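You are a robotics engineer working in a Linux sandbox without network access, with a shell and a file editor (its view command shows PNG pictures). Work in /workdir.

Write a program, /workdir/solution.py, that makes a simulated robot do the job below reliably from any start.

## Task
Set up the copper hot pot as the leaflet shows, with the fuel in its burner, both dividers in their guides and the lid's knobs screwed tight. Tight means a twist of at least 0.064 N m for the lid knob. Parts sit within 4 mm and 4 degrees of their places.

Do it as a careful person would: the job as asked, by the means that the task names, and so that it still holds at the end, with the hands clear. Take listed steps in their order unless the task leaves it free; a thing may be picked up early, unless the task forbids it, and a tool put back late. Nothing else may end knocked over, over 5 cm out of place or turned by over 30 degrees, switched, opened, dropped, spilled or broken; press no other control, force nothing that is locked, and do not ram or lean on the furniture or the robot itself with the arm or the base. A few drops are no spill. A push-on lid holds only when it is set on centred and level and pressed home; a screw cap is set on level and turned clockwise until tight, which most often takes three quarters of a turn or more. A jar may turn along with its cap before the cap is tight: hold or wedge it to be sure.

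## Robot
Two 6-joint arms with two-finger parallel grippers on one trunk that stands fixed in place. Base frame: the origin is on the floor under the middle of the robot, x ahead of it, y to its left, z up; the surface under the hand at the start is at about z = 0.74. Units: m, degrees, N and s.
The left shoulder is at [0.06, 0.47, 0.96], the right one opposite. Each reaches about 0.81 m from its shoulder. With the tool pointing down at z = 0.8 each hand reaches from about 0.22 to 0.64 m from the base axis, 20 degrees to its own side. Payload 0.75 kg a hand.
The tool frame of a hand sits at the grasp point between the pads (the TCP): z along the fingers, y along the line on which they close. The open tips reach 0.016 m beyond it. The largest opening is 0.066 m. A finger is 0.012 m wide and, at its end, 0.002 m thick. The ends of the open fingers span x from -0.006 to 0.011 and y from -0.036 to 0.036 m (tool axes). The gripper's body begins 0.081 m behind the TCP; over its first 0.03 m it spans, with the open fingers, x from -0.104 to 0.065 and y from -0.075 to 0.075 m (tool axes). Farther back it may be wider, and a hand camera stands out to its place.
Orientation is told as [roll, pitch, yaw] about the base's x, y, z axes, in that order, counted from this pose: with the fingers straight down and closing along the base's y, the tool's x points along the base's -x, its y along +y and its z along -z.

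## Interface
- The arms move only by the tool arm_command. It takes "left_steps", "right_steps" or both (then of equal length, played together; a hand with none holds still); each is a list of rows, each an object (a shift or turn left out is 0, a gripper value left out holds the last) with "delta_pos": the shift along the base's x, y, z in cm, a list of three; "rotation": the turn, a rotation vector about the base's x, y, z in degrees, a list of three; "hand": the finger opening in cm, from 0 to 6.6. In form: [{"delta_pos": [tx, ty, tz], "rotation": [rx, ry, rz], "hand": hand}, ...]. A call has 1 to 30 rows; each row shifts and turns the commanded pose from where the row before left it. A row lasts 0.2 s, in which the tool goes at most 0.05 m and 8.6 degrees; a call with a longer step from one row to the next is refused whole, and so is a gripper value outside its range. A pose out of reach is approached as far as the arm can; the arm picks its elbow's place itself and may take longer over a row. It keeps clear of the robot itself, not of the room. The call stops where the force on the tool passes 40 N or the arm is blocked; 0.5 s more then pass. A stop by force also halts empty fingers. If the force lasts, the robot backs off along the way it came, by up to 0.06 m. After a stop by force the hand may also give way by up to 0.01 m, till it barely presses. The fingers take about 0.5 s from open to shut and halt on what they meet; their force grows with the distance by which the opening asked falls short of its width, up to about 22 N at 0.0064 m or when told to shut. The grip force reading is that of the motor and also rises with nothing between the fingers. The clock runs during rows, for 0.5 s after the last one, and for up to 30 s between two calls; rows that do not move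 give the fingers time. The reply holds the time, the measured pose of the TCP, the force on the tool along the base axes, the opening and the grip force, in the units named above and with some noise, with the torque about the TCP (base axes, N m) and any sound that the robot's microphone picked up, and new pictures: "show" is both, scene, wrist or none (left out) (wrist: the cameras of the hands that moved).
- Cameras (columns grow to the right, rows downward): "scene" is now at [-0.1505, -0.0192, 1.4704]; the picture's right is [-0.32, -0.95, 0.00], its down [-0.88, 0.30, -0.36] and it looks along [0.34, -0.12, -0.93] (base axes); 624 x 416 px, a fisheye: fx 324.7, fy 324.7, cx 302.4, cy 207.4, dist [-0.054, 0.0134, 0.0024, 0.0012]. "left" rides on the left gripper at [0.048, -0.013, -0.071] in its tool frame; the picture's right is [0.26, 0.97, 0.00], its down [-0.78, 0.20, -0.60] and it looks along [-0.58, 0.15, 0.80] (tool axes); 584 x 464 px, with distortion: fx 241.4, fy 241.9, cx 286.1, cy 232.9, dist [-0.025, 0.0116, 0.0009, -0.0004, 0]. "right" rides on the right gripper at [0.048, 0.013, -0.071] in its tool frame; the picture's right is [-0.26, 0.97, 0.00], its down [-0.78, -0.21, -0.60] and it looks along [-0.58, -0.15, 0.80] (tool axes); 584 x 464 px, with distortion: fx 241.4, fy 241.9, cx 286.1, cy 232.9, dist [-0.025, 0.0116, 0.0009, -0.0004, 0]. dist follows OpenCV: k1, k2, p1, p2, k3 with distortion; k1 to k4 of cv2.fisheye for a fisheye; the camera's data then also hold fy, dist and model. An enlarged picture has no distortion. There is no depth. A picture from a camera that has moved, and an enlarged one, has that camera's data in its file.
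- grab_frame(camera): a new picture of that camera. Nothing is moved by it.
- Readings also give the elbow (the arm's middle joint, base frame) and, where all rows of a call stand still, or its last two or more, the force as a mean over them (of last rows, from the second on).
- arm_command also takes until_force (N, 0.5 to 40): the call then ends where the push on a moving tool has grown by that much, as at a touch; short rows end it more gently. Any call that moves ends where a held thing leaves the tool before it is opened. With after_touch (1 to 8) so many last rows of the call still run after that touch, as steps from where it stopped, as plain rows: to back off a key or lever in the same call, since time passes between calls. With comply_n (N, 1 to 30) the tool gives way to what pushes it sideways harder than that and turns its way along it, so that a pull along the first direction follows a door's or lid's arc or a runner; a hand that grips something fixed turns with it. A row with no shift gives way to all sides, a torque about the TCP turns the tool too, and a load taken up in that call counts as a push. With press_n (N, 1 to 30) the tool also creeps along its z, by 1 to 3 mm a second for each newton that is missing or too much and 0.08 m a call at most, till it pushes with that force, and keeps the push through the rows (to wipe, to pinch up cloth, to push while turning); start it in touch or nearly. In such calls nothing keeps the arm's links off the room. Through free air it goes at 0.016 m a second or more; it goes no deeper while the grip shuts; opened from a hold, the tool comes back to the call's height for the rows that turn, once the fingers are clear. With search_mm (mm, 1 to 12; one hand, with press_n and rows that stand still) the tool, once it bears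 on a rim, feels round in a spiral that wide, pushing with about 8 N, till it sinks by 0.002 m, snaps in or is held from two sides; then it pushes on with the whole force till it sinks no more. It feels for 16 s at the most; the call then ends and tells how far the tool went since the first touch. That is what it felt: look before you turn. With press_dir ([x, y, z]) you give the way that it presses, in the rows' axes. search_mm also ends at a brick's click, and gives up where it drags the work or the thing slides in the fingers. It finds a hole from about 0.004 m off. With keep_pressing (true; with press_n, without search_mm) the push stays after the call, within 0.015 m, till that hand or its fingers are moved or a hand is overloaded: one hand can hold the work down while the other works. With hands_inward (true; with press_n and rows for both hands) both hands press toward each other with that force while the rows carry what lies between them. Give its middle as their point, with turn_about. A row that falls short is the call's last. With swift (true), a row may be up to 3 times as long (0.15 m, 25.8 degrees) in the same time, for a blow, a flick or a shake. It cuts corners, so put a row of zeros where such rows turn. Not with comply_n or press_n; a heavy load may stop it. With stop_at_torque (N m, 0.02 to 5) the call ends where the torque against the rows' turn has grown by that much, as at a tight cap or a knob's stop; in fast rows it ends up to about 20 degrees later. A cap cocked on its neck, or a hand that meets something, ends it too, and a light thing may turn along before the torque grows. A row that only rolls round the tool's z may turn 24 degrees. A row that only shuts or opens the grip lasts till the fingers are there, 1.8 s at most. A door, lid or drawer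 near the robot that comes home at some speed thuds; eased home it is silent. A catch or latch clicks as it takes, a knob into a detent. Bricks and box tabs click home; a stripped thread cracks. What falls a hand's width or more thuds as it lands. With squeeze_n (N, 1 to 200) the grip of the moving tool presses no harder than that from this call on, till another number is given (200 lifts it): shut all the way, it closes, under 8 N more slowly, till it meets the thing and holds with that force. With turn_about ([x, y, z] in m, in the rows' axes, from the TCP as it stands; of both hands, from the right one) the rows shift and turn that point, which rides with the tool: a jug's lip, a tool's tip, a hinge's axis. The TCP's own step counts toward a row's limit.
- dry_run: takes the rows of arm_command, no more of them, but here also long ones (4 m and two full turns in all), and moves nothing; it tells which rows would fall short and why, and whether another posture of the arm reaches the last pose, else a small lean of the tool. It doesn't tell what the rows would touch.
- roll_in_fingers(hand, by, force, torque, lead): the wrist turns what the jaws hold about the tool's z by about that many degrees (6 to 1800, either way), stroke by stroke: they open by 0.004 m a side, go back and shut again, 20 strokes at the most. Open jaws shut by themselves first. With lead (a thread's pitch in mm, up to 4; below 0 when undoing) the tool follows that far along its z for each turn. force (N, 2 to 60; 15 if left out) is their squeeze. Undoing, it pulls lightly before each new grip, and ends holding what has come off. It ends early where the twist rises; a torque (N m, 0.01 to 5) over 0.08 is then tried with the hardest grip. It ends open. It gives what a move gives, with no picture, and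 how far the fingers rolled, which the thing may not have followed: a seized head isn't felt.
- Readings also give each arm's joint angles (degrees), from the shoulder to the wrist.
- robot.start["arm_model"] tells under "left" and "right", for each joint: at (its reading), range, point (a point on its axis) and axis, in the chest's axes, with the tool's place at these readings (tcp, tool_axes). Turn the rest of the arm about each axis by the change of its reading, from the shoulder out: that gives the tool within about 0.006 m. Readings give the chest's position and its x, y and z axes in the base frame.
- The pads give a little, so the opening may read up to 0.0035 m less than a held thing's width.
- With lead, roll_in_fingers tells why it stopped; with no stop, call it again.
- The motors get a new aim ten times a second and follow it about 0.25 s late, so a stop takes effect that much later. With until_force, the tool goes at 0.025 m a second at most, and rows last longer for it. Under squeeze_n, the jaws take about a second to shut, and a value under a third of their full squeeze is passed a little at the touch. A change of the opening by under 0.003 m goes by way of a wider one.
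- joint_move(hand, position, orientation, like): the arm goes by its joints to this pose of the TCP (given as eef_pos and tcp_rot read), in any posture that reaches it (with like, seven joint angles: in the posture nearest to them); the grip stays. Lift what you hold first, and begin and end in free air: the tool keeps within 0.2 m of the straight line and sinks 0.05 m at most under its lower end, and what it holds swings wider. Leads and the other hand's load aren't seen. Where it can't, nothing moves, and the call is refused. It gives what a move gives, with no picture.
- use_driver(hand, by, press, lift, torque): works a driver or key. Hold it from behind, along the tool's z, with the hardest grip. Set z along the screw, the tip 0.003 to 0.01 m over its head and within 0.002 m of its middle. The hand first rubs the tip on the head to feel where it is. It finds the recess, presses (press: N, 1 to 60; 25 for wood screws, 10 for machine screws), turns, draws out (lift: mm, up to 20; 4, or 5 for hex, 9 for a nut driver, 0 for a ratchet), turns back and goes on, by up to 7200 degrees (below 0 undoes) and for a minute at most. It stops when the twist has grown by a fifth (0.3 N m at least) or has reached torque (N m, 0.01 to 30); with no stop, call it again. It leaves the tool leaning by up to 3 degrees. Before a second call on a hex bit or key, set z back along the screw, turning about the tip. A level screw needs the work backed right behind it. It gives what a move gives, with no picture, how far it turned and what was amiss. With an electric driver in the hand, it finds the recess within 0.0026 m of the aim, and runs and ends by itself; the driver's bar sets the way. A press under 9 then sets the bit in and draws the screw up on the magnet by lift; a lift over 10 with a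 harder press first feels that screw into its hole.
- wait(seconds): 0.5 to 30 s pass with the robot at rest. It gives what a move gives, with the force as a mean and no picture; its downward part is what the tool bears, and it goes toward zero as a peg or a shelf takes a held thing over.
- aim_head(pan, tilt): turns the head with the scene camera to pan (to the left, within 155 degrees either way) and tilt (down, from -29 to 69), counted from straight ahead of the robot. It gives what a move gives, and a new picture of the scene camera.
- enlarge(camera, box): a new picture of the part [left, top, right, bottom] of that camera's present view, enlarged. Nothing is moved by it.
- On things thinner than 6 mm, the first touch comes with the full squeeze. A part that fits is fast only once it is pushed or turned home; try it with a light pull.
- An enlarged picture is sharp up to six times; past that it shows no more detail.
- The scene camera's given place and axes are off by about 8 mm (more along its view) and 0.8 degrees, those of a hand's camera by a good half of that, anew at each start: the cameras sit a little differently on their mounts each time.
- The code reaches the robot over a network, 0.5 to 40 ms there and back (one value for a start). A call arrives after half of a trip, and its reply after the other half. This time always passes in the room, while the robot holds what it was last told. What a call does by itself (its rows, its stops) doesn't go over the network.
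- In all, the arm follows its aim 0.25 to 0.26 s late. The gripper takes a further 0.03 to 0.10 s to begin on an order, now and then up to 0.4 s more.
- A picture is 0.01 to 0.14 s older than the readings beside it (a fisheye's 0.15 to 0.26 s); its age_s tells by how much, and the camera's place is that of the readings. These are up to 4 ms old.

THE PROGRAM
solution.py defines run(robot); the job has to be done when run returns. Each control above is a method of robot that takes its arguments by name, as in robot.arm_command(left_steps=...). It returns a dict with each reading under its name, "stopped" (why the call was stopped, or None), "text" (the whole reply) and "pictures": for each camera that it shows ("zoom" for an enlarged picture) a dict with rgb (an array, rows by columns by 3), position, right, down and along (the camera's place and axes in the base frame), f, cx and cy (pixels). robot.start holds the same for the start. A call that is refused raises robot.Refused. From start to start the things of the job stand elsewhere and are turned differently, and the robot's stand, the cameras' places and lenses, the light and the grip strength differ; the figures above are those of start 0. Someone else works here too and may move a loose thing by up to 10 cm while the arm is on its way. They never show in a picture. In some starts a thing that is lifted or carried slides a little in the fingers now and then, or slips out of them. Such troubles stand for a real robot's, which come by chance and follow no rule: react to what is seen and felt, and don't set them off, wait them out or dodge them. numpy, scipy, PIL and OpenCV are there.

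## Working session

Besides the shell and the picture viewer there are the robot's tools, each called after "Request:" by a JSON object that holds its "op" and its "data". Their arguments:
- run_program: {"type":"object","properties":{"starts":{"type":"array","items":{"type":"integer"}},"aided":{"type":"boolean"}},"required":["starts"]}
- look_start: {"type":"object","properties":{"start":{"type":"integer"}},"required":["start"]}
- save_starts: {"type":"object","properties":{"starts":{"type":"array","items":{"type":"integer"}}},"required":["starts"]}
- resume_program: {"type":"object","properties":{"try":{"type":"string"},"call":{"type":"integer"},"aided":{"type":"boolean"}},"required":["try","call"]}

Start 0 reads:
t: 0.0
left_eef_pos: [0.341, 0.0963, 1.0083]
left_tcp_rot: [0.6, 0.4, 0.0]
left_contact_force: [-0.2, 0.2, -0.6]
left_torque: [-0.01, 0.02, -0.01]
left_opening: 0.0659
left_gripper_force: 0.1
left_joint angles: [53.1, 22.6, 0.0, 68.5, 0.0, 89.7, 53.0]
left_elbow: [0.162, 0.334, 1.214]
right_eef_pos: [0.4206, -0.3535, 0.9822]
right_tcp_rot: [-0.2, 0.6, 0.1]
right_contact_force: [0.2, -0.3, -0.1]
right_torque: [-0.02, -0.07, 0.04]
right_opening: 0.0659
right_gripper_force: 0.1
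right_joint angles: [17.9, 5.9, 0.0, 97.7, 0.0, 77.1, 17.8]
right_elbow: [0.1461, -0.4419, 1.252]
chest position: [0.0, 0.0, 0.9601]
chest axes: [[1.0, 0.0, 0.0], [0.0, 1.0, 0.0], [0.0, 0.0, 1.0]]
head pan, tilt: [-18.8, 68.8]
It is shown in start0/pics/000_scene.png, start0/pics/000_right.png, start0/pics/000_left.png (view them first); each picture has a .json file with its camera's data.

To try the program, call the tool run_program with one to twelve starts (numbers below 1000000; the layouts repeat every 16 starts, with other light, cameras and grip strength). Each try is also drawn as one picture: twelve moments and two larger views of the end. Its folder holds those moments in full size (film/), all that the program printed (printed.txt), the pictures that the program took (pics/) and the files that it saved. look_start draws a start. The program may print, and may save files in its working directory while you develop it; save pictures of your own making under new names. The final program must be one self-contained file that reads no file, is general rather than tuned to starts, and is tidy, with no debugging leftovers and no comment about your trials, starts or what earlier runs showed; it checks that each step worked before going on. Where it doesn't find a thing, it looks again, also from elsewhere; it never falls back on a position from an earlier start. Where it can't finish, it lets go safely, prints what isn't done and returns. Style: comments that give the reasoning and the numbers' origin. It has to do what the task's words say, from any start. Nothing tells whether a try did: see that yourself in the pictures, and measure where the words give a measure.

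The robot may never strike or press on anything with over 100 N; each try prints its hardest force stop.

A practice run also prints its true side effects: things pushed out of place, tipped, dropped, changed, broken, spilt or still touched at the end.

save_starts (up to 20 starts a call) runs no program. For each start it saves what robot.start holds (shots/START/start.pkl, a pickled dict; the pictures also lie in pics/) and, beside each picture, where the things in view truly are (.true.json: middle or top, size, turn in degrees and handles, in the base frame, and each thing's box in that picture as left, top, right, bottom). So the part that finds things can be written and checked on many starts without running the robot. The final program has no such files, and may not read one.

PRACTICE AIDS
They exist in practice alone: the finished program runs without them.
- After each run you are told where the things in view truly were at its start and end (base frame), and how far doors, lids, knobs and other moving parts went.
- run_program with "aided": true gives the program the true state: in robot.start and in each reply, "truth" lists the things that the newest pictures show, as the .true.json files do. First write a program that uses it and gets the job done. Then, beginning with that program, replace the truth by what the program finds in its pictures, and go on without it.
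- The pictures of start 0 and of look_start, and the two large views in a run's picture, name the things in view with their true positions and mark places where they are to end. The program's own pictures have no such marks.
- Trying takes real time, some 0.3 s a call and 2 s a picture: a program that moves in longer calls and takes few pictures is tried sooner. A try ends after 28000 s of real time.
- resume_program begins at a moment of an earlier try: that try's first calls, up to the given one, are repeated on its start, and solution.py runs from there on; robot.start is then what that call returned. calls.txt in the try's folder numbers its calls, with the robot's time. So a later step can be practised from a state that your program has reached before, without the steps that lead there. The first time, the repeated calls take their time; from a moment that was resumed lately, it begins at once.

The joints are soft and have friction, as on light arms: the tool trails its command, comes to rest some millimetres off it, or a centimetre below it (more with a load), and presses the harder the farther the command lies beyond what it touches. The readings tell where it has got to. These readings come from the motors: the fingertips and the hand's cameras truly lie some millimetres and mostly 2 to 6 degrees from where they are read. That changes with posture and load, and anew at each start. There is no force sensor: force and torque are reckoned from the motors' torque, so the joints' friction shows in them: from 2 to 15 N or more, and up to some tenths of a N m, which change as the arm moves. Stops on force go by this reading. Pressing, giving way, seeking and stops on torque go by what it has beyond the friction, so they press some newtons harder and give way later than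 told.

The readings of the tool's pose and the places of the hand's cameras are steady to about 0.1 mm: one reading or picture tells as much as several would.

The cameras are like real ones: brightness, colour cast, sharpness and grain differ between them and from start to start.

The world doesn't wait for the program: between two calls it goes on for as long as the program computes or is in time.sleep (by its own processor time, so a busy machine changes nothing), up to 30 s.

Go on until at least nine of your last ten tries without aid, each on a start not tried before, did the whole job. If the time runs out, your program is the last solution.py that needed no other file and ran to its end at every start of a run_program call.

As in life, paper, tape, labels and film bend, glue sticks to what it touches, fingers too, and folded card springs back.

```bash
cd /workdir; ls -laR . | head -50; for f in start0/pics/*.json; do echo $f; cat $f; echo; done; nproc; free -g; python3 -c "import cv2, scipy, numpy; print(cv2.__version__, scipy.__version__, numpy.__version__)"; pip list 2>/dev/null
```

```text
.:
total 16
drwxr-xr-x  4 agent agent 4096 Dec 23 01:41 .
drwxr-xr-x 22 root  root  4096 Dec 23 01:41 ..
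drwxr-xr-x  2 agent agent 4096 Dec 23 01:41 pics
drwxr-xr-x  3 agent agent 4096 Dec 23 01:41 start0

./pics:
total 8
drwxr-xr-x 2 agent agent 4096 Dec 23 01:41 .
drwxr-xr-x 4 agent agent 4096 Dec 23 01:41 ..

./start0:
total 12
drwxr-xr-x 3 agent agent 4096 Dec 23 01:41 .
drwxr-xr-x 4 agent agent 4096 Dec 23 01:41 ..
drwxr-xr-x 2 agent agent 4096 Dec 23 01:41 pics

./start0/pics:
total 1148
drwxr-xr-x 2 agent agent   4096 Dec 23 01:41 .
drwxr-xr-x 3 agent agent   4096 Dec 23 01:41 ..
-rw-r--r-- 1 agent agent    275 Jan  1  1970 000_left.json
-rw-r--r-- 1 agent agent 388627 Jan  1  1970 000_left.png
-rw-r--r-- 1 agent agent    279 Jan  1  1970 000_right.json
-rw-r--r-- 1 agent agent 371949 Jan  1  1970 000_right.png
-rw-r--r-- 1 agent agent    274 Jan  1  1970 000_scene.json
-rw-r--r-- 1 agent agent 390295 Jan  1  1970 000_scene.png
start0/pics/000_left.json
{"position": [0.2941, 0.0833, 1.0799], "right": [-0.2533, 0.9673, 0.0142], "down": [0.7804, 0.1956, 0.5938], "along": [0.5717, 0.1615, -0.8045], "f": 241.4, "cx": 286.1, "cy": 232.9, "fy": 241.9, "dist": [-0.025, 0.0116, 0.0009, -0.0004, 0], "model": "radial", "age_s": 0.13}
start0/pics/000_right.json
{"position": [0.3743, -0.3405, 1.0533], "right": [0.2566, 0.9665, -0.0047], "down": [0.7819, -0.2047, 0.5889], "along": [0.5682, -0.1548, -0.8082], "f": 241.4, "cx": 286.1, "cy": 232.9, "fy": 241.9, "dist": [-0.025, 0.0116, 0.0009, -0.0004, 0], "model": "radial", "age_s": 0.121}
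start0/pics/000_scene.json
{"position": [-0.1505, -0.0192, 1.4704], "right": [-0.3222, -0.9467, 0.0], "down": [-0.8823, 0.3003, -0.3624], "along": [0.343, -0.1167, -0.932], "f": 324.7, "cx": 302.4, "cy": 207.4, "fy": 324.7, "dist": [-0.054, 0.0134, 0.0024, 0.0012], "model": "fisheye", "age_s": 0.247}
2
               total        used        free      shared  buff/cache   available
Mem:               3           0           3           0           0           3
Swap:              0           0           0
4.12.0 1.16.1 2.3.5
```

View /workdir/start0/pics/000_scene.png

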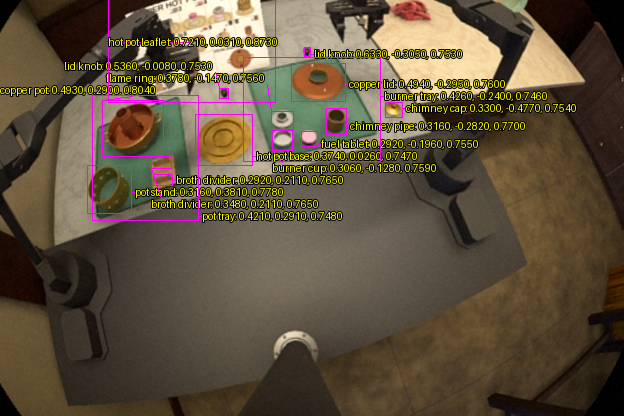

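View /workdir/start0/pics/000_right.png

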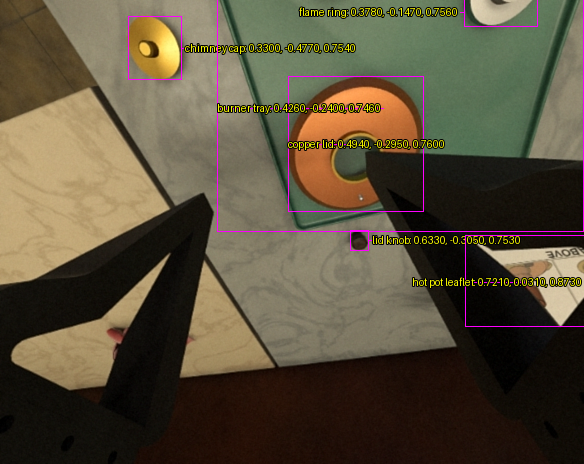

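View /workdir/start0/pics/000_left.png

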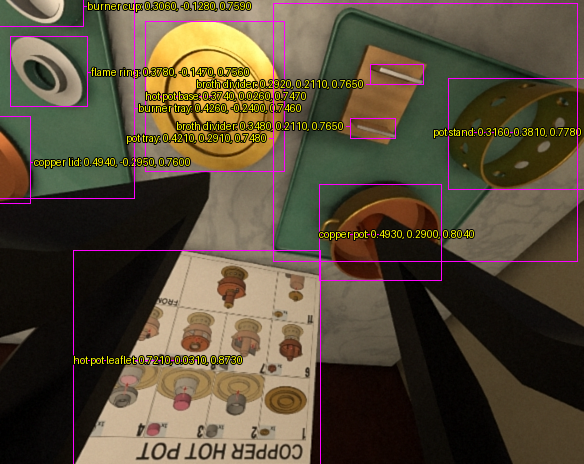

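Request:
{"op": "save_starts", "data": {"starts": [0,1,2,3,4,5,6,7,8,9,10,11,12,13,14,15]}}

```text
shots/0: start.pkl, pics/000_scene.true.json, pics/000_right.true.json, pics/000_left.true.json
shots/1: start.pkl, pics/000_scene.true.json, pics/000_right.true.json, pics/000_left.true.json
shots/2: start.pkl, pics/000_scene.true.json, pics/000_right.true.json, pics/000_left.true.json
shots/3: start.pkl, pics/000_scene.true.json, pics/000_right.true.json, pics/000_left.true.json
shots/4: start.pkl, pics/000_scene.true.json, pics/000_right.true.json, pics/000_left.true.json
shots/5: start.pkl, pics/000_scene.true.json, pics/000_right.true.json, pics/000_left.true.json
shots/6: start.pkl, pics/000_scene.true.json, pics/000_right.true.json, pics/000_left.true.json
shots/7: start.pkl, pics/000_scene.true.json, pics/000_right.true.json, pics/000_left.true.json
shots/8: start.pkl, pics/000_scene.true.json, pics/000_right.true.json, pics/000_left.true.json
shots/9: start.pkl, pics/000_scene.true.json, pics/000_right.true.json, pics/000_left.true.json
shots/10: start.pkl, pics/000_scene.true.json, pics/000_right.true.json, pics/000_left.true.json
shots/11: start.pkl, pics/000_scene.true.json, pics/000_right.true.json, pics/000_left.true.json
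shots/12: start.pkl, pics/000_scene.true.json, pics/000_right.true.json, pics/000_left.true.json
shots/13: start.pkl, pics/000_scene.true.json, pics/000_right.true.json, pics/000_left.true.json
shots/14: start.pkl, pics/000_scene.true.json, pics/000_right.true.json, pics/000_left.true.json
shots/15: start.pkl, pics/000_scene.true.json, pics/000_right.true.json, pics/000_left.true.json
```

Request:
{"op": "look_start", "data": {"start": 1}}

```text
t: 0.0
left_eef_pos: [0.3261, 0.1392, 1.0204]
left_tcp_rot: [0.6, 0.4, 0.1]
left_contact_force: [-0.4, 0.4, 0.0]
left_torque: [0.0, 0.0, 0.01]
left_opening: 0.066
left_gripper_force: 0.0
left_joint angles: [51.2, 13.4, 0.0, 79.9, 0.0, 87.4, 51.2]
left_elbow: [0.1398, 0.3711, 1.2381]
right_eef_pos: [0.3593, -0.215, 1.0125]
right_tcp_rot: [-0.4, 0.4, 0.0]
right_contact_force: [-0.2, 0.3, -0.5]
right_torque: [-0.01, 0.02, 0.02]
right_opening: 0.066
right_gripper_force: 0.0
right_joint angles: [40.4, 7.3, 0.0, 89.9, 0.0, 83.4, 40.4]
right_elbow: [0.1338, -0.4068, 1.2501]
chest position: [-0.0001, -0.0001, 0.9602]
chest axes: [[1.0, 0.0004, 0.0], [-0.0004, 1.0, 0.0], [0.0, 0.0, 1.0]]
head pan, tilt: [23.2, 68.8]
pictures: runs/002_start1/pics/000_scene.png, runs/002_start1/pics/000_right.png, runs/002_start1/pics/000_left.png
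```

```bash
cd /workdir; ls shots/0/pics; python3 -c "
import json
for c in ['scene']:
    d=json.load(open('shots/0/pics/000_%s.true.json'%c))
    print(type(d))
    if isinstance(d,dict):
        for k,v in d.items(): 
            if isinstance(v,list):
                print(k)
                for x in v: print('  ',x)
            else: print(k,v)
    else:
        for x in d: print(x)
import pickle
s=pickle.load(open('shots/0/start.pkl','rb'))
for k,v in s.items():
    if k=='pictures':
        for c,p in v.items(): print(c,{a:(b if a!='rgb' else b.shape) for a,b in p.items()})
    else: print(k,repr(v))
"
```

```text
000_left.json
000_left.png
000_left.true.json
000_right.json
000_right.png
000_right.true.json
000_scene.json
000_scene.png
000_scene.true.json
<class 'dict'>
time_s 0.0
things
   {'name': 'hot pot base', 'centre': [0.374, 0.026, 0.747], 'size': [0.16, 0.16, 0.014], 'yaw': -11.0, 'tilt': 0, 'foot_top_z': [0.74, 0.754], 'box': [195, 114, 252, 165]}
   {'name': 'burner cup', 'centre': [0.306, -0.128, 0.759], 'size': [0.052, 0.052, 0.028], 'yaw': -90.0, 'tilt': 0, 'foot_top_z': [0.745, 0.773], 'box': [272, 129, 292, 150]}
   {'name': 'fuel tablet', 'centre': [0.292, -0.196, 0.755], 'size': [0.04, 0.04, 0.02], 'yaw': -70.0, 'tilt': 0, 'foot_top_z': [0.745, 0.765], 'box': [301, 131, 317, 146]}
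   {'name': 'flame ring', 'centre': [0.378, -0.147, 0.756], 'size': [0.06, 0.06, 0.022], 'yaw': -2.0, 'tilt': 0, 'foot_top_z': [0.745, 0.767], 'box': [271, 111, 293, 130]}
   {'name': 'pot stand', 'centre': [0.316, 0.381, 0.778], 'size': [0.11, 0.11, 0.066], 'yaw': -1.0, 'tilt': 0, 'foot_top_z': [0.745, 0.811], 'box': [87, 165, 131, 213]}
   {'name': 'copper pot', 'centre': [0.493, 0.29, 0.804], 'size': [0.204, 0.16, 0.119], 'yaw': -90.0, 'tilt': 0, 'foot_top_z': [0.745, 0.864], 'box': [102, 100, 163, 156]}
   {'name': 'broth divider', 'centre': [0.292, 0.211, 0.765], 'size': [0.049, 0.004, 0.04], 'yaw': -90.0, 'tilt': 0, 'foot_top_z': [0.745, 0.785], 'box': [153, 174, 172, 185]}
   {'name': 'broth divider', 'centre': [0.348, 0.211, 0.765], 'size': [0.049, 0.004, 0.04], 'yaw': -90.0, 'tilt': 0, 'foot_top_z': [0.745, 0.785], 'box': [151, 156, 171, 168]}
   {'name': 'copper lid', 'centre': [0.494, -0.295, 0.76], 'size': [0.164, 0.164, 0.03], 'yaw': -90.0, 'tilt': 0, 'foot_top_z': [0.745, 0.775], 'box': [291, 63, 345, 101]}
   {'name': 'chimney pipe', 'centre': [0.316, -0.282, 0.77], 'size': [0.05, 0.05, 0.05], 'yaw': -90.0, 'tilt': 0, 'foot_top_z': [0.745, 0.795], 'box': [326, 108, 346, 134]}
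   {'name': 'chimney cap', 'centre': [0.33, -0.477, 0.754], 'size': [0.052, 0.052, 0.028], 'yaw': 174.0, 'tilt': 0, 'foot_top_z': [0.74, 0.768], 'box': [385, 102, 402, 117]}
   {'name': 'lid knob', 'centre': [0.536, -0.008, 0.753], 'size': [0.025, 0.025, 0.027], 'yaw': -102.0, 'tilt': 0, 'foot_top_z': [0.74, 0.767], 'box': [219, 88, 228, 98]}
   {'name': 'lid knob', 'centre': [0.633, -0.305, 0.753], 'size': [0.025, 0.025, 0.027], 'yaw': 144.0, 'tilt': 0, 'foot_top_z': [0.74, 0.767], 'box': [304, 47, 310, 56]}
   {'name': 'burner tray', 'centre': [0.426, -0.24, 0.746], 'size': [0.31, 0.336, 0.013], 'yaw': -90.0, 'tilt': 0, 'foot_top_z': [0.74, 0.753], 'box': [243, 57, 380, 161]}
   {'name': 'pot tray', 'centre': [0.421, 0.291, 0.748], 'size': [0.31, 0.336, 0.017], 'yaw': -90.0, 'tilt': 0, 'foot_top_z': [0.74, 0.757], 'box': [92, 95, 198, 220]}
   {'name': 'hot pot leaflet', 'centre': [0.721, 0.031, 0.873], 'size': [0.42, 0.193, 0.265], 'yaw': -94.0, 'tilt': 0, 'foot_top_z': [0.74, 1.005], 'box': [108, -21, 275, 102]}
stopped None
text 't: 0.0\nleft_eef_pos: [0.341, 0.0963, 1.0083]\nleft_tcp_rot: [0.6, 0.4, 0.0]\nleft_contact_force: [-0.2, 0.2, -0.6]\nleft_torque: [-0.01, 0.02, -0.01]\nleft_opening: 0.0659\nleft_gripper_force: 0.1\nleft_joint angles: [53.1, 22.6, 0.0, 68.5, 0.0, 89.7, 53.0]\nleft_elbow: [0.162, 0.334, 1.214]\nright_eef_pos: [0.4206, -0.3535, 0.9822]\nright_tcp_rot: [-0.2, 0.6, 0.1]\nright_contact_force: [0.2, -0.3, -0.1]\nright_torque: [-0.02, -0.07, 0.04]\nright_opening: 0.0659\nright_gripper_force: 0.1\nright_joint angles: [17.9, 5.9, 0.0, 97.7, 0.0, 77.1, 17.8]\nright_elbow: [0.1461, -0.4419, 1.252]\nchest position: [0.0, 0.0, 0.9601]\nchest axes: [[1.0, 0.0, 0.0], [0.0, 1.0, 0.0], [0.0, 0.0, 1.0]]\nhead pan, tilt: [-18.8, 68.8]'
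t 0.0
left_eef_pos [0.341, 0.0963, 1.0083]
left_tcp_rot [0.6, 0.4, 0.0]
left_contact_force [-0.2, 0.2, -0.6]
left_torque [-0.01, 0.02, -0.01]
left_opening 0.0659
left_gripper_force 0.1
left_joint angles [53.1, 22.6, 0.0, 68.5, 0.0, 89.7, 53.0]
left_elbow [0.162, 0.334, 1.214]
right_eef_pos [0.4206, -0.3535, 0.9822]
right_tcp_rot [-0.2, 0.6, 0.1]
right_contact_force [0.2, -0.3, -0.1]
right_torque [-0.02, -0.07, 0.04]
right_opening 0.0659
right_gripper_force 0.1
right_joint angles [17.9, 5.9, 0.0, 97.7, 0.0, 77.1, 17.8]
right_elbow [0.1461, -0.4419, 1.252]
chest position [0.0, 0.0, 0.9601]
chest axes [[1.0, 0.0, 0.0], [0.0, 1.0, 0.0], [0.0, 0.0, 1.0]]
head pan, tilt [-18.8, 68.8]
scene {'position': array([-0.1505, -0.0192,  1.4704]), 'right': array([-0.3222, -0.9467,  0.    ]), 'down': array([-0.8823,  0.3003, -0.3624]), 'along': array([ 0.343 , -0.1167, -0.932 ]), 'f': 324.7, 'cx': 302.4, 'cy': 207.4, 'fy': 324.7, 'dist': array([-0.054 ,  0.0134,  0.0024,  0.0012]), 'model': 'fisheye', 'age_s': 0.247, 'rgb': (416, 624, 3)}
right {'position': array([ 0.3743, -0.3405,  1.0533]), 'right': array([ 0.2566,  0.9665, -0.0047]), 'down': array([ 0.7819, -0.2047,  0.5889]), 'along': array([ 0.5682, -0.1548, -0.8082]), 'f': 241.4, 'cx': 286.1, 'cy': 232.9, 'fy': 241.9, 'dist': array([-0.025 ,  0.0116,  0.0009, -0.0004,  0.    ]), 'model': 'radial', 'age_s': 0.121, 'rgb': (464, 584, 3)}
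left {'position': array([0.2941, 0.0833, 1.0799]), 'right': array([-0.2533,  0.9673,  0.0142]), 'down': array([0.7804, 0.1956, 0.5938]), 'along': array([ 0.5717,  0.1615, -0.8045]), 'f': 241.4, 'cx': 286.1, 'cy': 232.9, 'fy': 241.9, 'dist': array([-0.025 ,  0.0116,  0.0009, -0.0004,  0.    ]), 'model': 'radial', 'age_s': 0.13, 'rgb': (464, 584, 3)}
arm_model {'left': {'at': [53.08, 22.61, 0.0, 68.53, -0.02, 89.66, 52.98], 'range': [[-175.0, 175.0], [-104.0, 70.0], [0.0, 0.0], [2.0, 178.0], [-175.0, 175.0], [-105.0, 126.0], [-175.0, 175.0]], 'point': [[0.06, 0.47, -0.0481], [0.06, 0.47, 0.0], [0.06, 0.47, 0.0], [0.1623, 0.3339, 0.2541], [0.2824, 0.174, 0.2501], [0.3425, 0.0941, 0.2481], [0.3417, 0.0953, 0.1434]], 'axis': [[0.0, 0.0, -1.0], [0.7994, 0.6008, 0.0], [0.0, 0.0, 0.0], [0.7994, 0.6008, 0.0], [-0.6006, 0.7993, 0.0199], [0.7994, 0.6008, 0.0003], [0.0081, -0.0113, 0.9999]], 'slides': [False, False, False, False, False, False, False], 'tcp': [0.341, 0.0963, 0.0484], 'tool_axes': [[-1.0, 0.0007, 0.0073], [0.0008, 0.9999, 0.0113], [-0.0073, 0.0113, -0.9999]]}, 'right': {'at': [17.88, 5.87, 0.0, 97.72, 0.03, 77.1, 17.76], 'range': [[-175.0, 175.0], [-104.0, 70.0], [0.0, 0.0], [2.0, 178.0], [-175.0, 175.0], [-105.0, 126.0], [-175.0, 175.0]], 'point': [[0.06, -0.47, -0.048], [0.06, -0.47, 0.0], [0.06, -0.47, 0.0], [0.1456, -0.4424, 0.2923], [0.3306, -0.3827, 0.2453], [0.4231, -0.3528, 0.2218], [0.4219, -0.3532, 0.1171]], 'axis': [[0.0, 0.0, 1.0], [-0.3071, 0.9517, 0.0], [0.0, 0.0, 0.0], [-0.3071, 0.9517, 0.0], [0.925, 0.2985, -0.2351], [-0.307, 0.9517, 0.0005], [-0.0118, -0.0032, -0.9999]], 'slides': [False, False, False, False, False, False, False], 'tcp': [0.4208, -0.3535, 0.0221], 'tool_axes': [[-0.9999, -0.0013, 0.011], [-0.0013, 1.0, -0.0032], [-0.011, -0.0032, -0.9999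]]}}
```

View /workdir/runs/002_start1/pics/000_scene.png

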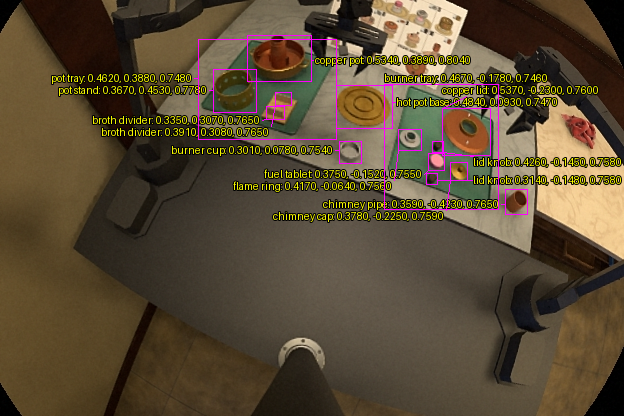

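```bash
cd /workdir; cat > truthtab.py <<'E'
import json,collections
T=collections.defaultdict(list)
for s in range(16):
    seen={}
    for c in ['scene','left','right']:
        d=json.load(open(f'shots/{s}/pics/000_{c}.true.json'))
        for t in d['things']:
            seen[(t['name'],tuple(t['centre']))]=t
    for (n,c),t in seen.items(): T[n].append((s,t))
for n,l in T.items():
    print(n, set(tuple(t['size']) for s,t in l))
    print('   ','; '.join(f"{s}:{t['centre'][0]:.3f},{t['centre'][1]:.3f},z{t['foot_top_z'][0]:.3f},{t['yaw']:.0f}"+(f",tilt{t['tilt']}" if t['tilt'] else '') for s,t in l))
E
python3 truthtab.py
cat > solution.py <<'E'
import numpy as np
from PIL import Image
def run(robot):
    r=robot.aim_head(pan=3,tilt=40)
    print(r['text'])
    r=robot.arm_command(left_steps=[{"delta_pos":[0,4,0]}]*7)
    print(r['text'])
    r=robot.grab_frame(camera='scene')
    print(r['text'])
    for box in ([210,110,390,240],[215,115,300,180],[295,115,385,180],[215,165,300,230],[295,165,385,230],[150,200,290,330],[310,200,470,330]):
        r=robot.enlarge(camera='scene',box=box)
        print(r['text'], {k:(v if k!='rgb' else v.shape) for k,v in r['pictures']['zoom'].items()})
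E
```

```text
hot pot base {(0.16, 0.16, 0.014)}
    0:0.374,0.026,z0.740,-11; 1:0.484,0.093,z0.740,174; 2:0.426,0.068,z0.740,-89; 3:0.344,0.020,z0.740,7; 4:0.461,0.069,z0.740,-89; 5:0.480,0.106,z0.740,-77; 6:0.574,0.010,z0.740,179; 7:0.520,0.091,z0.740,-73; 8:0.524,0.089,z0.740,-93; 9:0.494,0.074,z0.740,-86; 10:0.425,0.048,z0.740,94; 11:0.537,0.146,z0.740,88; 12:0.456,0.137,z0.740,-93; 13:0.528,0.037,z0.740,-97; 14:0.476,0.085,z0.740,-90; 15:0.476,0.096,z0.740,-94
burner cup {(0.052, 0.052, 0.028)}
    0:0.306,-0.128,z0.745,-90; 1:0.301,0.078,z0.740,52; 2:0.556,0.057,z0.740,-108; 3:0.292,-0.128,z0.745,18; 4:0.312,0.013,z0.740,21; 5:0.318,0.044,z0.740,-22; 6:0.657,-0.145,z0.745,-94; 7:0.342,-0.063,z0.745,-27; 8:0.292,0.085,z0.740,86; 9:0.319,-0.008,z0.740,-126; 10:0.339,-0.352,z0.745,174; 11:0.400,0.198,z0.740,-147; 12:0.306,-0.028,z0.745,-90; 13:0.447,-0.148,z0.745,-124; 14:0.391,-0.085,z0.745,129; 15:0.279,0.148,z0.740,105
fuel tablet {(0.04, 0.04, 0.02)}
    0:0.292,-0.196,z0.745,-70; 1:0.375,-0.152,z0.745,-88; 2:0.372,-0.162,z0.745,127; 3:0.303,-0.363,z0.745,-177; 4:0.344,0.122,z0.740,-180; 5:0.526,-0.100,z0.745,140; 6:0.410,-0.497,z0.740,-27; 7:0.329,-0.187,z0.745,27; 8:0.373,0.132,z0.740,-51; 9:0.356,-0.156,z0.745,-90; 10:0.295,-0.174,z0.745,12; 11:0.335,0.105,z0.740,77; 12:0.309,-0.352,z0.740,55; 13:0.372,-0.269,z0.745,-89; 14:0.422,-0.212,z0.745,117; 15:0.306,-0.156,z0.745,-90
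flame ring {(0.06, 0.06, 0.022)}
    0:0.378,-0.147,z0.745,-2; 1:0.417,-0.064,z0.745,4; 2:0.438,-0.080,z0.745,-176; 3:0.544,-0.140,z0.745,-36; 4:0.444,-0.085,z0.745,-90; 5:0.386,-0.089,z0.745,88; 6:0.518,-0.163,z0.745,-10; 7:0.431,-0.083,z0.745,-90; 8:0.343,-0.130,z0.745,47; 9:0.470,-0.107,z0.745,2; 10:0.534,-0.153,z0.745,-5; 11:0.498,-0.048,z0.745,103; 12:0.273,0.139,z0.740,-116; 13:0.369,0.060,z0.740,-135; 14:0.301,0.087,z0.740,-42; 15:0.394,-0.085,z0.745,-90
pot stand {(0.11, 0.11, 0.066)}
    0:0.316,0.381,z0.745,-1; 1:0.367,0.453,z0.745,-90; 2:0.313,0.413,z0.745,-94; 3:0.311,0.377,z0.745,157; 4:0.381,0.425,z0.745,-90; 5:0.353,0.487,z0.745,136; 6:0.394,0.351,z0.745,-81; 7:0.373,0.431,z0.745,-90; 8:0.348,0.467,z0.745,67; 9:0.356,0.441,z0.745,-141; 10:0.318,0.410,z0.745,174; 11:0.421,0.492,z0.745,-92; 12:0.315,0.456,z0.745,25; 13:0.409,0.433,z0.745,-53; 14:0.345,0.406,z0.745,-88; 15:0.320,0.451,z0.745,-92
copper pot {(0.204, 0.16, 0.119)}
    0:0.493,0.290,z0.745,-90; 1:0.534,0.389,z0.745,-90; 2:0.478,0.419,z0.745,-91; 3:0.479,0.333,z0.745,-94; 4:0.548,0.360,z0.745,-90; 5:0.527,0.391,z0.745,-94; 6:0.584,0.388,z0.745,-67,tilt1; 7:0.540,0.368,z0.745,-90; 8:0.528,0.378,z0.745,-88; 9:0.536,0.397,z0.745,-92; 10:0.482,0.317,z0.745,-92; 11:0.586,0.521,z0.744,84,tilt1; 12:0.483,0.435,z0.745,-87; 13:0.576,0.329,z0.745,-97; 14:0.540,0.411,z0.744,172,tilt1; 15:0.512,0.436,z0.745,-3,tilt1
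broth divider {(0.049, 0.004, 0.04)}
    0:0.292,0.211,z0.745,-90; 0:0.348,0.211,z0.745,-90; 1:0.335,0.307,z0.745,-90; 1:0.391,0.308,z0.745,-90; 2:0.270,0.268,z0.745,-90; 2:0.326,0.268,z0.745,-90; 3:0.274,0.268,z0.745,-94; 3:0.330,0.264,z0.745,-94; 4:0.348,0.280,z0.745,-90; 4:0.404,0.280,z0.745,-90; 5:0.321,0.326,z0.745,-94; 5:0.377,0.322,z0.745,-94; 6:0.384,0.203,z0.745,-81; 6:0.440,0.211,z0.745,-81; 7:0.341,0.286,z0.745,-90; 7:0.397,0.286,z0.745,-90; 8:0.331,0.291,z0.745,-88; 8:0.387,0.293,z0.745,-88; 9:0.333,0.324,z0.745,-92; 9:0.389,0.322,z0.745,-92; 10:0.279,0.244,z0.745,-92; 10:0.335,0.242,z0.745,-92; 11:0.383,0.349,z0.745,-92; 11:0.439,0.347,z0.745,-92; 12:0.288,0.344,z0.745,-87; 12:0.344,0.347,z0.745,-87; 13:0.369,0.273,z0.745,-97; 13:0.424,0.266,z0.745,-97; 14:0.317,0.259,z0.745,-88; 14:0.373,0.262,z0.745,-88; 15:0.282,0.307,z0.745,-92; 15:0.338,0.305,z0.745,-92
copper lid {(0.164, 0.164, 0.03)}
    0:0.494,-0.295,z0.745,-90; 1:0.537,-0.230,z0.745,-88; 2:0.494,-0.245,z0.745,-90; 3:0.494,-0.295,z0.745,-90; 4:0.544,-0.245,z0.745,-90; 5:0.544,-0.245,z0.745,-90; 6:0.594,-0.295,z0.745,-90; 7:0.532,-0.242,z0.745,-90; 8:0.544,-0.245,z0.745,-90; 9:0.544,-0.245,z0.745,-90; 10:0.494,-0.295,z0.745,-90; 11:0.577,-0.192,z0.745,-90; 12:0.494,-0.195,z0.745,-90; 13:0.583,-0.322,z0.744,50,tilt1; 14:0.544,-0.245,z0.745,-90; 15:0.494,-0.245,z0.745,-90
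chimney pipe {(0.05, 0.05, 0.05)}
    0:0.316,-0.282,z0.745,-90; 1:0.359,-0.423,z0.740,52; 2:0.471,-0.431,z0.740,-15; 3:0.488,0.004,z0.740,-51; 4:0.366,-0.232,z0.745,-90; 5:0.366,-0.232,z0.745,-90; 6:0.430,0.037,z0.740,-38; 7:0.316,0.036,z0.740,-113; 8:0.412,-0.239,z0.745,-26; 9:0.342,-0.243,z0.745,-91; 10:0.643,-0.276,z0.740,-123; 11:0.401,-0.358,z0.740,-171; 12:0.399,-0.386,z0.740,130; 13:0.361,-0.144,z0.745,108; 14:0.343,-0.226,z0.745,169; 15:0.324,0.053,z0.740,-134
chimney cap {(0.052, 0.052, 0.028)}
    0:0.330,-0.477,z0.740,174; 1:0.378,-0.225,z0.745,180; 2:0.338,-0.249,z0.745,47; 3:0.308,-0.455,z0.740,-63; 4:0.562,-0.400,z0.740,63; 5:0.425,-0.426,z0.740,-57; 6:0.395,-0.157,z0.745,-163; 7:0.405,-0.242,z0.745,74; 8:0.331,-0.371,z0.740,9; 9:0.478,-0.457,z0.740,115; 10:0.409,-0.514,z0.740,-103; 11:0.624,-0.029,z0.745,-39; 12:0.354,-0.179,z0.745,-76; 13:0.398,-0.386,z0.745,-102; 14:0.424,-0.417,z0.740,54; 15:0.426,-0.416,z0.740,-114
lid knob {(0.025, 0.025, 0.027)}
    0:0.536,-0.008,z0.740,-102; 0:0.633,-0.305,z0.740,144; 1:0.426,-0.145,z0.745,-171; 1:0.314,-0.148,z0.745,34; 2:0.280,0.151,z0.740,-33; 2:0.472,-0.359,z0.740,-52; 3:0.283,-0.199,z0.745,73; 3:0.715,-0.229,z0.740,-36; 4:0.481,-0.427,z0.740,55; 4:0.582,0.040,z0.740,-49; 5:0.588,-0.133,z0.745,-163; 5:0.431,-0.201,z0.745,-63; 6:0.581,-0.135,z0.745,-90; 6:0.395,-0.335,z0.745,82; 7:0.526,-0.115,z0.745,11; 7:0.613,-0.112,z0.745,-176; 8:0.527,-0.025,z0.740,-111,tilt3; 8:0.578,-0.114,z0.745,-163; 9:0.431,-0.294,z0.745,-124; 9:0.412,-0.062,z0.745,175; 10:0.291,0.066,z0.740,121; 10:0.553,0.035,z0.740,82; 11:0.393,-0.077,z0.745,152; 11:0.373,-0.017,z0.745,-34; 12:0.221,-0.140,z0.740,-20; 12:0.506,-0.069,z0.745,175; 13:0.599,-0.133,z0.745,140; 13:0.432,-0.280,z0.745,145; 14:0.423,-0.312,z0.745,108; 14:0.611,0.115,z0.740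,117; 15:0.329,-0.232,z0.745,139; 15:0.371,-0.163,z0.745,154
burner tray {(0.31, 0.336, 0.013)}
    0:0.426,-0.240,z0.740,-90; 1:0.467,-0.178,z0.740,-88; 2:0.426,-0.190,z0.740,-90; 3:0.426,-0.240,z0.740,-90; 4:0.476,-0.190,z0.740,-90; 5:0.476,-0.190,z0.740,-90; 6:0.526,-0.240,z0.740,-90; 7:0.464,-0.187,z0.740,-90; 8:0.476,-0.190,z0.740,-90; 9:0.476,-0.190,z0.740,-90; 10:0.426,-0.240,z0.740,-90; 11:0.509,-0.137,z0.740,-90; 12:0.426,-0.140,z0.740,-90; 13:0.495,-0.257,z0.740,-85; 14:0.476,-0.190,z0.740,-90; 15:0.426,-0.190,z0.740,-90
pot tray {(0.31, 0.336, 0.017)}
    0:0.421,0.291,z0.740,-90; 1:0.462,0.388,z0.740,-90; 2:0.398,0.348,z0.740,-90; 3:0.407,0.338,z0.740,-94; 4:0.476,0.360,z0.740,-90; 5:0.455,0.397,z0.740,-94; 6:0.498,0.302,z0.740,-81; 7:0.468,0.367,z0.740,-90; 8:0.456,0.375,z0.740,-88; 10:0.410,0.320,z0.740,-92; 11:0.514,0.424,z0.740,-92; 12:0.411,0.431,z0.740,-87; 13:0.505,0.338,z0.740,-97; 14:0.442,0.344,z0.740,-88; 15:0.413,0.383,z0.740,-92
hot pot leaflet {(0.42, 0.193, 0.265)}
    0:0.721,0.031,z0.740,-94; 3:0.729,0.074,z0.740,-85; 4:0.772,0.085,z0.740,-94; 10:0.731,0.064,z0.740,-89; 12:0.711,0.130,z0.740,-89; 15:0.712,0.036,z0.740,-91
```

Request:
{"op": "run_program", "data": {"starts": [0]}}

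```text
start 0: the program ran to its end; ended at 4 s after 10 calls; force stops 0; side effects: none; picture: runs/003_start0/film.png
truly, at the start (base frame, m): hot pot base middle [0.374, 0.026, 0.747], turned -11.0 degrees; burner cup middle [0.306, -0.128, 0.759], turned -90.0 degrees; fuel tablet middle [0.292, -0.196, 0.755], turned -70.0 degrees; flame ring middle [0.378, -0.147, 0.756], turned -2.0 degrees; pot stand middle [0.316, 0.381, 0.778], turned -1.0 degrees; copper pot middle [0.493, 0.29, 0.804], turned -90.0 degrees; broth divider middle [0.292, 0.211, 0.765], turned -90.0 degrees; broth divider middle [0.348, 0.211, 0.765], turned -90.0 degrees; copper lid middle [0.494, -0.295, 0.76], turned -90.0 degrees; chimney pipe middle [0.316, -0.282, 0.77], turned -90.0 degrees; chimney cap middle [0.33, -0.477, 0.754], turned 174.0 degrees; lid knob middle [0.536, -0.008, 0.753], turned -102.0 degrees; lid knob middle [0.633, -0.305, 0.753], turned 144.0 degrees; burner tray middle [0.426, -0.24, 0.746], turned -90.0 degrees; pot tray middle [0.421, 0.291, 0.748], turned -90.0 degrees; hot pot leaflet middle [0.721, 0.031, 0.873], turned -94.0 degrees
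truly, at the end (base frame, m): hot pot base middle [0.374, 0.026, 0.747], turned -11.0 degrees; burner cup middle [0.306, -0.128, 0.759], turned -90.0 degrees; fuel tablet middle [0.292, -0.196, 0.755], turned -70.0 degrees; flame ring middle [0.378, -0.147, 0.756], turned -2.0 degrees; pot stand middle [0.316, 0.381, 0.778], turned -1.0 degrees; copper pot middle [0.493, 0.29, 0.804], turned -90.0 degrees; broth divider middle [0.292, 0.211, 0.765], turned -90.0 degrees; broth divider middle [0.348, 0.211, 0.765], turned -90.0 degrees; copper lid middle [0.494, -0.295, 0.76], turned -90.0 degrees; chimney pipe middle [0.316, -0.282, 0.77], turned -90.0 degrees; chimney cap middle [0.33, -0.477, 0.754], turned 174.0 degrees; lid knob middle [0.536, -0.008, 0.753], turned -102.0 degrees; lid knob middle [0.633, -0.305, 0.753], turned 144.0 degrees; burner tray middle [0.426, -0.24, 0.746], turned -90.0 degrees; pot tray middle [0.421, 0.291, 0.748], turned -90.0 degrees
0.1, -0.05, -0.01]
right_opening: 0.0659
right_gripper_force: 0.1
right_joint angles: [17.9, 5.9, 0.0, 97.7, -0.1, 77.1, 17.8]
right_elbow: [0.1461, -0.4419, 1.252]
left joints allow a turn about the tool's z of: [190.0, -150.0]
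chest position: [0.0, 0.0, 0.9601]
chest axes: [[1.0, 0.0, 0.0], [0.0, 1.0, 0.0], [0.0, 0.0, 1.0]]
head pan, tilt: [2.9, 40.1]
taken
3.24 times; it has an f, cx and cy of its own {'position': array([-0.1142,  0.0048,  1.5094]), 'right': array([ 0.0509, -0.9987,  0.    ]), 'down': array([-0.643 , -0.0328, -0.7652]), 'along': array([ 0.7642,  0.0389, -0.6438]), 'f': 1051.7, 'cx': 320.7, 'cy': 426.2, 'age_s': 0.229, 'rgb': (624, 624, 3)}
6.89 times; it has an f, cx and cy of its own {'position': array([-0.1142,  0.0047,  1.5094]), 'right': array([ 0.0509, -0.9987,  0.    ]), 'down': array([-0.643 , -0.0328, -0.7652]), 'along': array([ 0.7642,  0.0389, -0.6438]), 'f': 2238.3, 'cx': 640.9, 'cy': 745.3, 'age_s': 0.246, 'rgb': (624, 624, 3)}
6.55 times; it has an f, cx and cy of its own {'position': array([-0.1142,  0.0047,  1.5094]), 'right': array([ 0.0509, -0.9987,  0.    ]), 'down': array([-0.643 , -0.0328, -0.7652]), 'along': array([ 0.7642,  0.0389, -0.6438]), 'f': 2125.8, 'cx': 50.1, 'cy': 722.1, 'age_s': 0.252, 'rgb': (624, 624, 3)}
7.09 times; it has an f, cx and cy of its own {'position': array([-0.1142,  0.0047,  1.5094]), 'right': array([ 0.0509, -0.9987,  0.    ]), 'down': array([-0.643 , -0.0327, -0.7652]), 'along': array([ 0.7642,  0.0389, -0.6438]), 'f': 2300.9, 'cx': 641.3, 'cy': 384.8, 'age_s': 0.226, 'rgb': (624, 624, 3)}
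6.73 times; it has an f, cx and cy of its own {'position': array([-0.1142,  0.0047,  1.5094]), 'right': array([ 0.0509, -0.9987,  0.    ]), 'down': array([-0.643 , -0.0327, -0.7652]), 'along': array([ 0.7642,  0.0389, -0.6438]), 'f': 2185.8, 'cx': 49.6, 'cy': 381.2, 'age_s': 0.242, 'rgb': (624, 624, 3)}
3.77 times; it has an f, cx and cy of its own {'position': array([-0.1142,  0.0047,  1.5094]), 'right': array([ 0.0509, -0.9987,  0.    ]), 'down': array([-0.643 , -0.0327, -0.7652]), 'along': array([ 0.7642,  0.0389, -0.6438]), 'f': 1223.0, 'cx': 670.8, 'cy': 57.2, 'age_s': 0.249, 'rgb': (624, 624, 3)}
3.24 times; it has an f, cx and cy of its own {'position': array([-0.1142,  0.0047,  1.5094]), 'right': array([ 0.0509, -0.9987,  0.    ]), 'down': array([-0.643 , -0.0327, -0.7652]), 'along': array([ 0.7642,  0.0389, -0.6438]), 'f': 1050.9, 'cx': -24.6, 'cy': 88.1, 'age_s': 0.222, 'rgb': (624, 624, 3)}
```

```bash
cd /workdir; ls -R runs/003_start0; cat runs/003_start0/calls.txt; head -60 runs/003_start0/printed.txt
```

```text
runs/003_start0:
calls.txt
film
film.png
pics
printed.txt
solution.py

runs/003_start0/film:
00_0s.png
01_0s.png
02_1s.png
03_1s.png
04_1s.png
05_1s.png
06_3s.png
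07_3s.png
08_3s.png
09_3s.png
10_4s.png
11_4s.png

runs/003_start0/pics:
000_left.json
000_left.png
000_right.json
000_right.png
000_scene.json
000_scene.png
001_scene.json
001_scene.png
003_scene.json
003_scene.png
004_zoom.json
004_zoom.png
005_zoom.json
005_zoom.png
006_zoom.json
006_zoom.png
007_zoom.json
007_zoom.png
008_zoom.json
008_zoom.png
009_zoom.json
009_zoom.png
010_zoom.json
010_zoom.png
1 1.4 s aim_head
2 3.3 s arm_command
3 3.4 s grab_frame
4 3.4 s enlarge
5 3.4 s enlarge
6 3.5 s enlarge
7 3.5 s enlarge
8 3.6 s enlarge
9 3.6 s enlarge
10 3.6 s enlarge
t: 1.4
left_eef_pos: [0.3409, 0.0966, 1.0083]
left_tcp_rot: [0.7, 0.4, 0.0]
left_contact_force: [-0.2, -0.1, 0.0]
left_torque: [0.14, -0.03, 0.06]
left_opening: 0.0659
left_gripper_force: 0.1
left_joint angles: [53.1, 22.6, 0.0, 68.5, 0.0, 89.7, 53.0]
left_elbow: [0.162, 0.334, 1.214]
right_eef_pos: [0.4207, -0.3536, 0.9822]
right_tcp_rot: [-0.3, 0.6, 0.1]
right_contact_force: [0.1, -0.5, -1.2]
right_torque: [0.11, -0.05, -0.02]
right_opening: 0.0659
right_gripper_force: 0.2
right_joint angles: [17.9, 5.9, 0.0, 97.7, 0.0, 77.1, 17.8]
right_elbow: [0.1461, -0.4419, 1.252]
chest position: [0.0, 0.0, 0.9601]
chest axes: [[1.0, 0.0, 0.0], [0.0, 1.0, 0.0], [0.0, 0.0, 1.0]]
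head pan, tilt: [2.9, 40.1]
t: 3.3
left_eef_pos: [0.344, 0.3735, 1.0109]
left_tcp_rot: [0.2, 1.3, -0.1]
left_contact_force: [11.2, -3.5, 3.2]
left_torque: [0.12, 0.29, 0.0]
left_opening: 0.0659
left_gripper_force: 0.2
left_joint angles: [18.6, -9.4, 0.0, 110.0, 0.3, 80.8, 18.4]
left_elbow: [0.0691, 0.4671, 1.2662]
right_eef_pos: [0.4206, -0.3534, 0.9822]
right_tcp_rot: [-0.3, 0.6, 0.1]
right_contact_force: [0.2, -0.4, -0.3]
right_torque: [0.1, -0.05, -0.01]
right_opening: 0.0659
right_gripper_force: 0.1
right_joint angles: [17.9, 5.9, 0.0, 97.7, -0.1, 77.1, 17.8]
right_elbow: [0.1461, -0.4419, 1.252]
left joints allow a turn about the tool's z of: [190.0, -150.0]
chest position: [0.0, 0.0, 0.9601]
chest axes: [[1.0, 0.0, 0.0], [0.0, 1.0, 0.0], [0.0, 0.0, 1.0]]
head pan, tilt: [2.9, 40.1]
taken
3.24 times; it has an f, cx and cy of its own {'position': array([-0.1142,  0.0048,  1.5094]), 'right': array([ 0.0509, -0.9987,  0.    ]), 'down': array([-0.643 , -0.0328, -0.7652]), 'along': array([ 0.7642,  0.0389, -0.6438]), 'f': 1051.7, 'cx': 320.7, 'cy': 426.2, 'age_s': 0.229, 'rgb': (624, 624, 3)}
6.89 times; it has an f, cx and cy of its own {'position': array([-0.1142,  0.0047,  1.5094]), 'right': array([ 0.0509, -0.9987,  0.    ]), 'down': array([-0.643 , -0.0328, -0.7652]), 'along': array([ 0.7642,  0.0389, -0.6438]), 'f': 2238.3, 'cx': 640.9, 'cy': 745.3, 'age_s': 0.246, 'rgb': (624, 624, 3)}
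6.55 times; it has an f, cx and cy of its own {'position': array([-0.1142,  0.0047,  1.5094]), 'right': array([ 0.0509, -0.9987,  0.    ]), 'down': array([-0.643 , -0.0328, -0.7652]), 'along': array([ 0.7642,  0.0389, -0.6438]), 'f': 2125.8, 'cx': 50.1, 'cy': 722.1, 'age_s': 0.252, 'rgb': (624, 624, 3)}
7.09 times; it has an f, cx and cy of its own {'position': array([-0.1142,  0.0047,  1.5094]), 'right': array([ 0.0509, -0.9987,  0.    ]), 'down': array([-0.643 , -0.0327, -0.7652]), 'along': array([ 0.7642,  0.0389, -0.6438]), 'f': 2300.9, 'cx': 641.3, 'cy': 384.8, 'age_s': 0.226, 'rgb': (624, 624, 3)}
6.73 times; it has an f, cx and cy of its own {'position': array([-0.1142,  0.0047,  1.5094]), 'right': array([ 0.0509, -0.9987,  0.    ]), 'down': array([-0.643 , -0.0327, -0.7652]), 'along': array([ 0.7642,  0.0389, -0.6438]), 'f': 2185.8, 'cx': 49.6, 'cy': 381.2, 'age_s': 0.242, 'rgb': (624, 624, 3)}
3.77 times; it has an f, cx and cy of its own {'position': array([-0.1142,  0.0047,  1.5094]), 'right': array([ 0.0509, -0.9987,  0.    ]), 'down': array([-0.643 , -0.0327, -0.7652]), 'along': array([ 0.7642,  0.0389, -0.6438]), 'f': 1223.0, 'cx': 670.8, 'cy': 57.2, 'age_s': 0.249, 'rgb': (624, 624, 3)}
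3.24 times; it has an f, cx and cy of its own {'position': array([-0.1142,  0.0047,  1.5094]), 'right': array([ 0.0509, -0.9987,  0.    ]), 'down': array([-0.643 , -0.0327, -0.7652]), 'along': array([ 0.7642,  0.0389, -0.6438]), 'f': 1050.9, 'cx': -24.6, 'cy': 88.1, 'age_s': 0.222, 'rgb': (624, 624, 3)}
```

View /workdir/runs/003_start0/film.png

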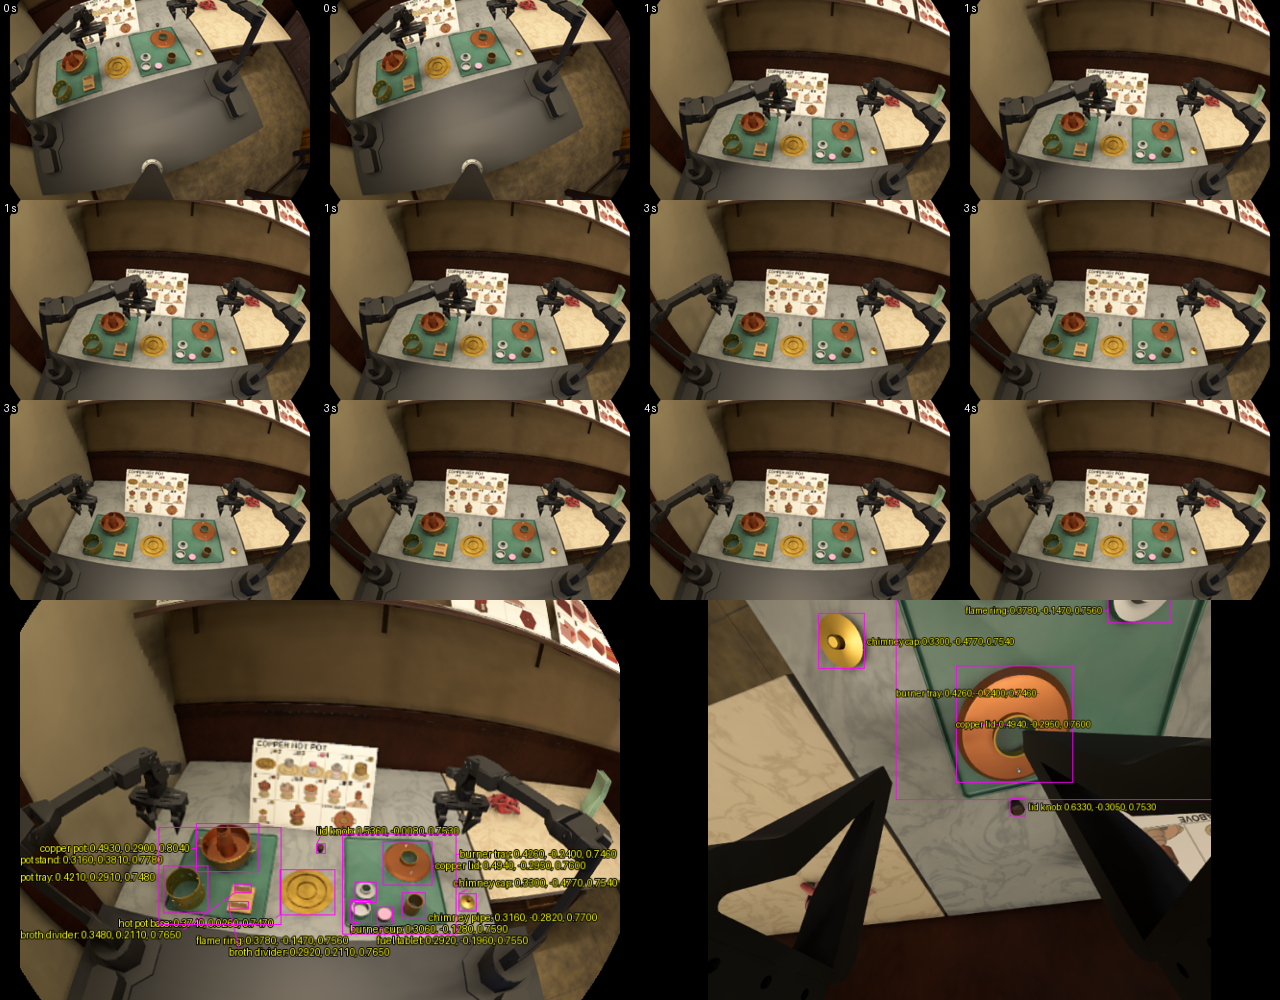

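```bash
cd /workdir; cat > mont.py <<'E'
import sys
from PIL import Image
def mont(files,out,cols=2,scale=1.0):
    ims=[Image.open(f).convert('RGB') if isinstance(f,str) else f for f in files]
    w=max(i.width for i in ims);h=max(i.height for i in ims)
    w=int(w*scale);h=int(h*scale)
    rows=(len(ims)+cols-1)//cols
    M=Image.new('RGB',(w*cols,h*rows))
    for k,i in enumerate(ims):
        M.paste(i.resize((int(i.width*scale),int(i.height*scale)),Image.LANCZOS),(k%cols*w,k//cols*h))
    M.save(out)
if __name__=='__main__':
    mont(sys.argv[4:],sys.argv[1],int(sys.argv[2]),float(sys.argv[3]))
E
python3 mont.py pics/m.png 2 1 runs/003_start0/pics/00[5-8]_zoom.png; python3 mont.py pics/m2.png 2 1 runs/003_start0/pics/009_zoom.png runs/003_start0/pics/010_zoom.png
```

```text
(no output)
```

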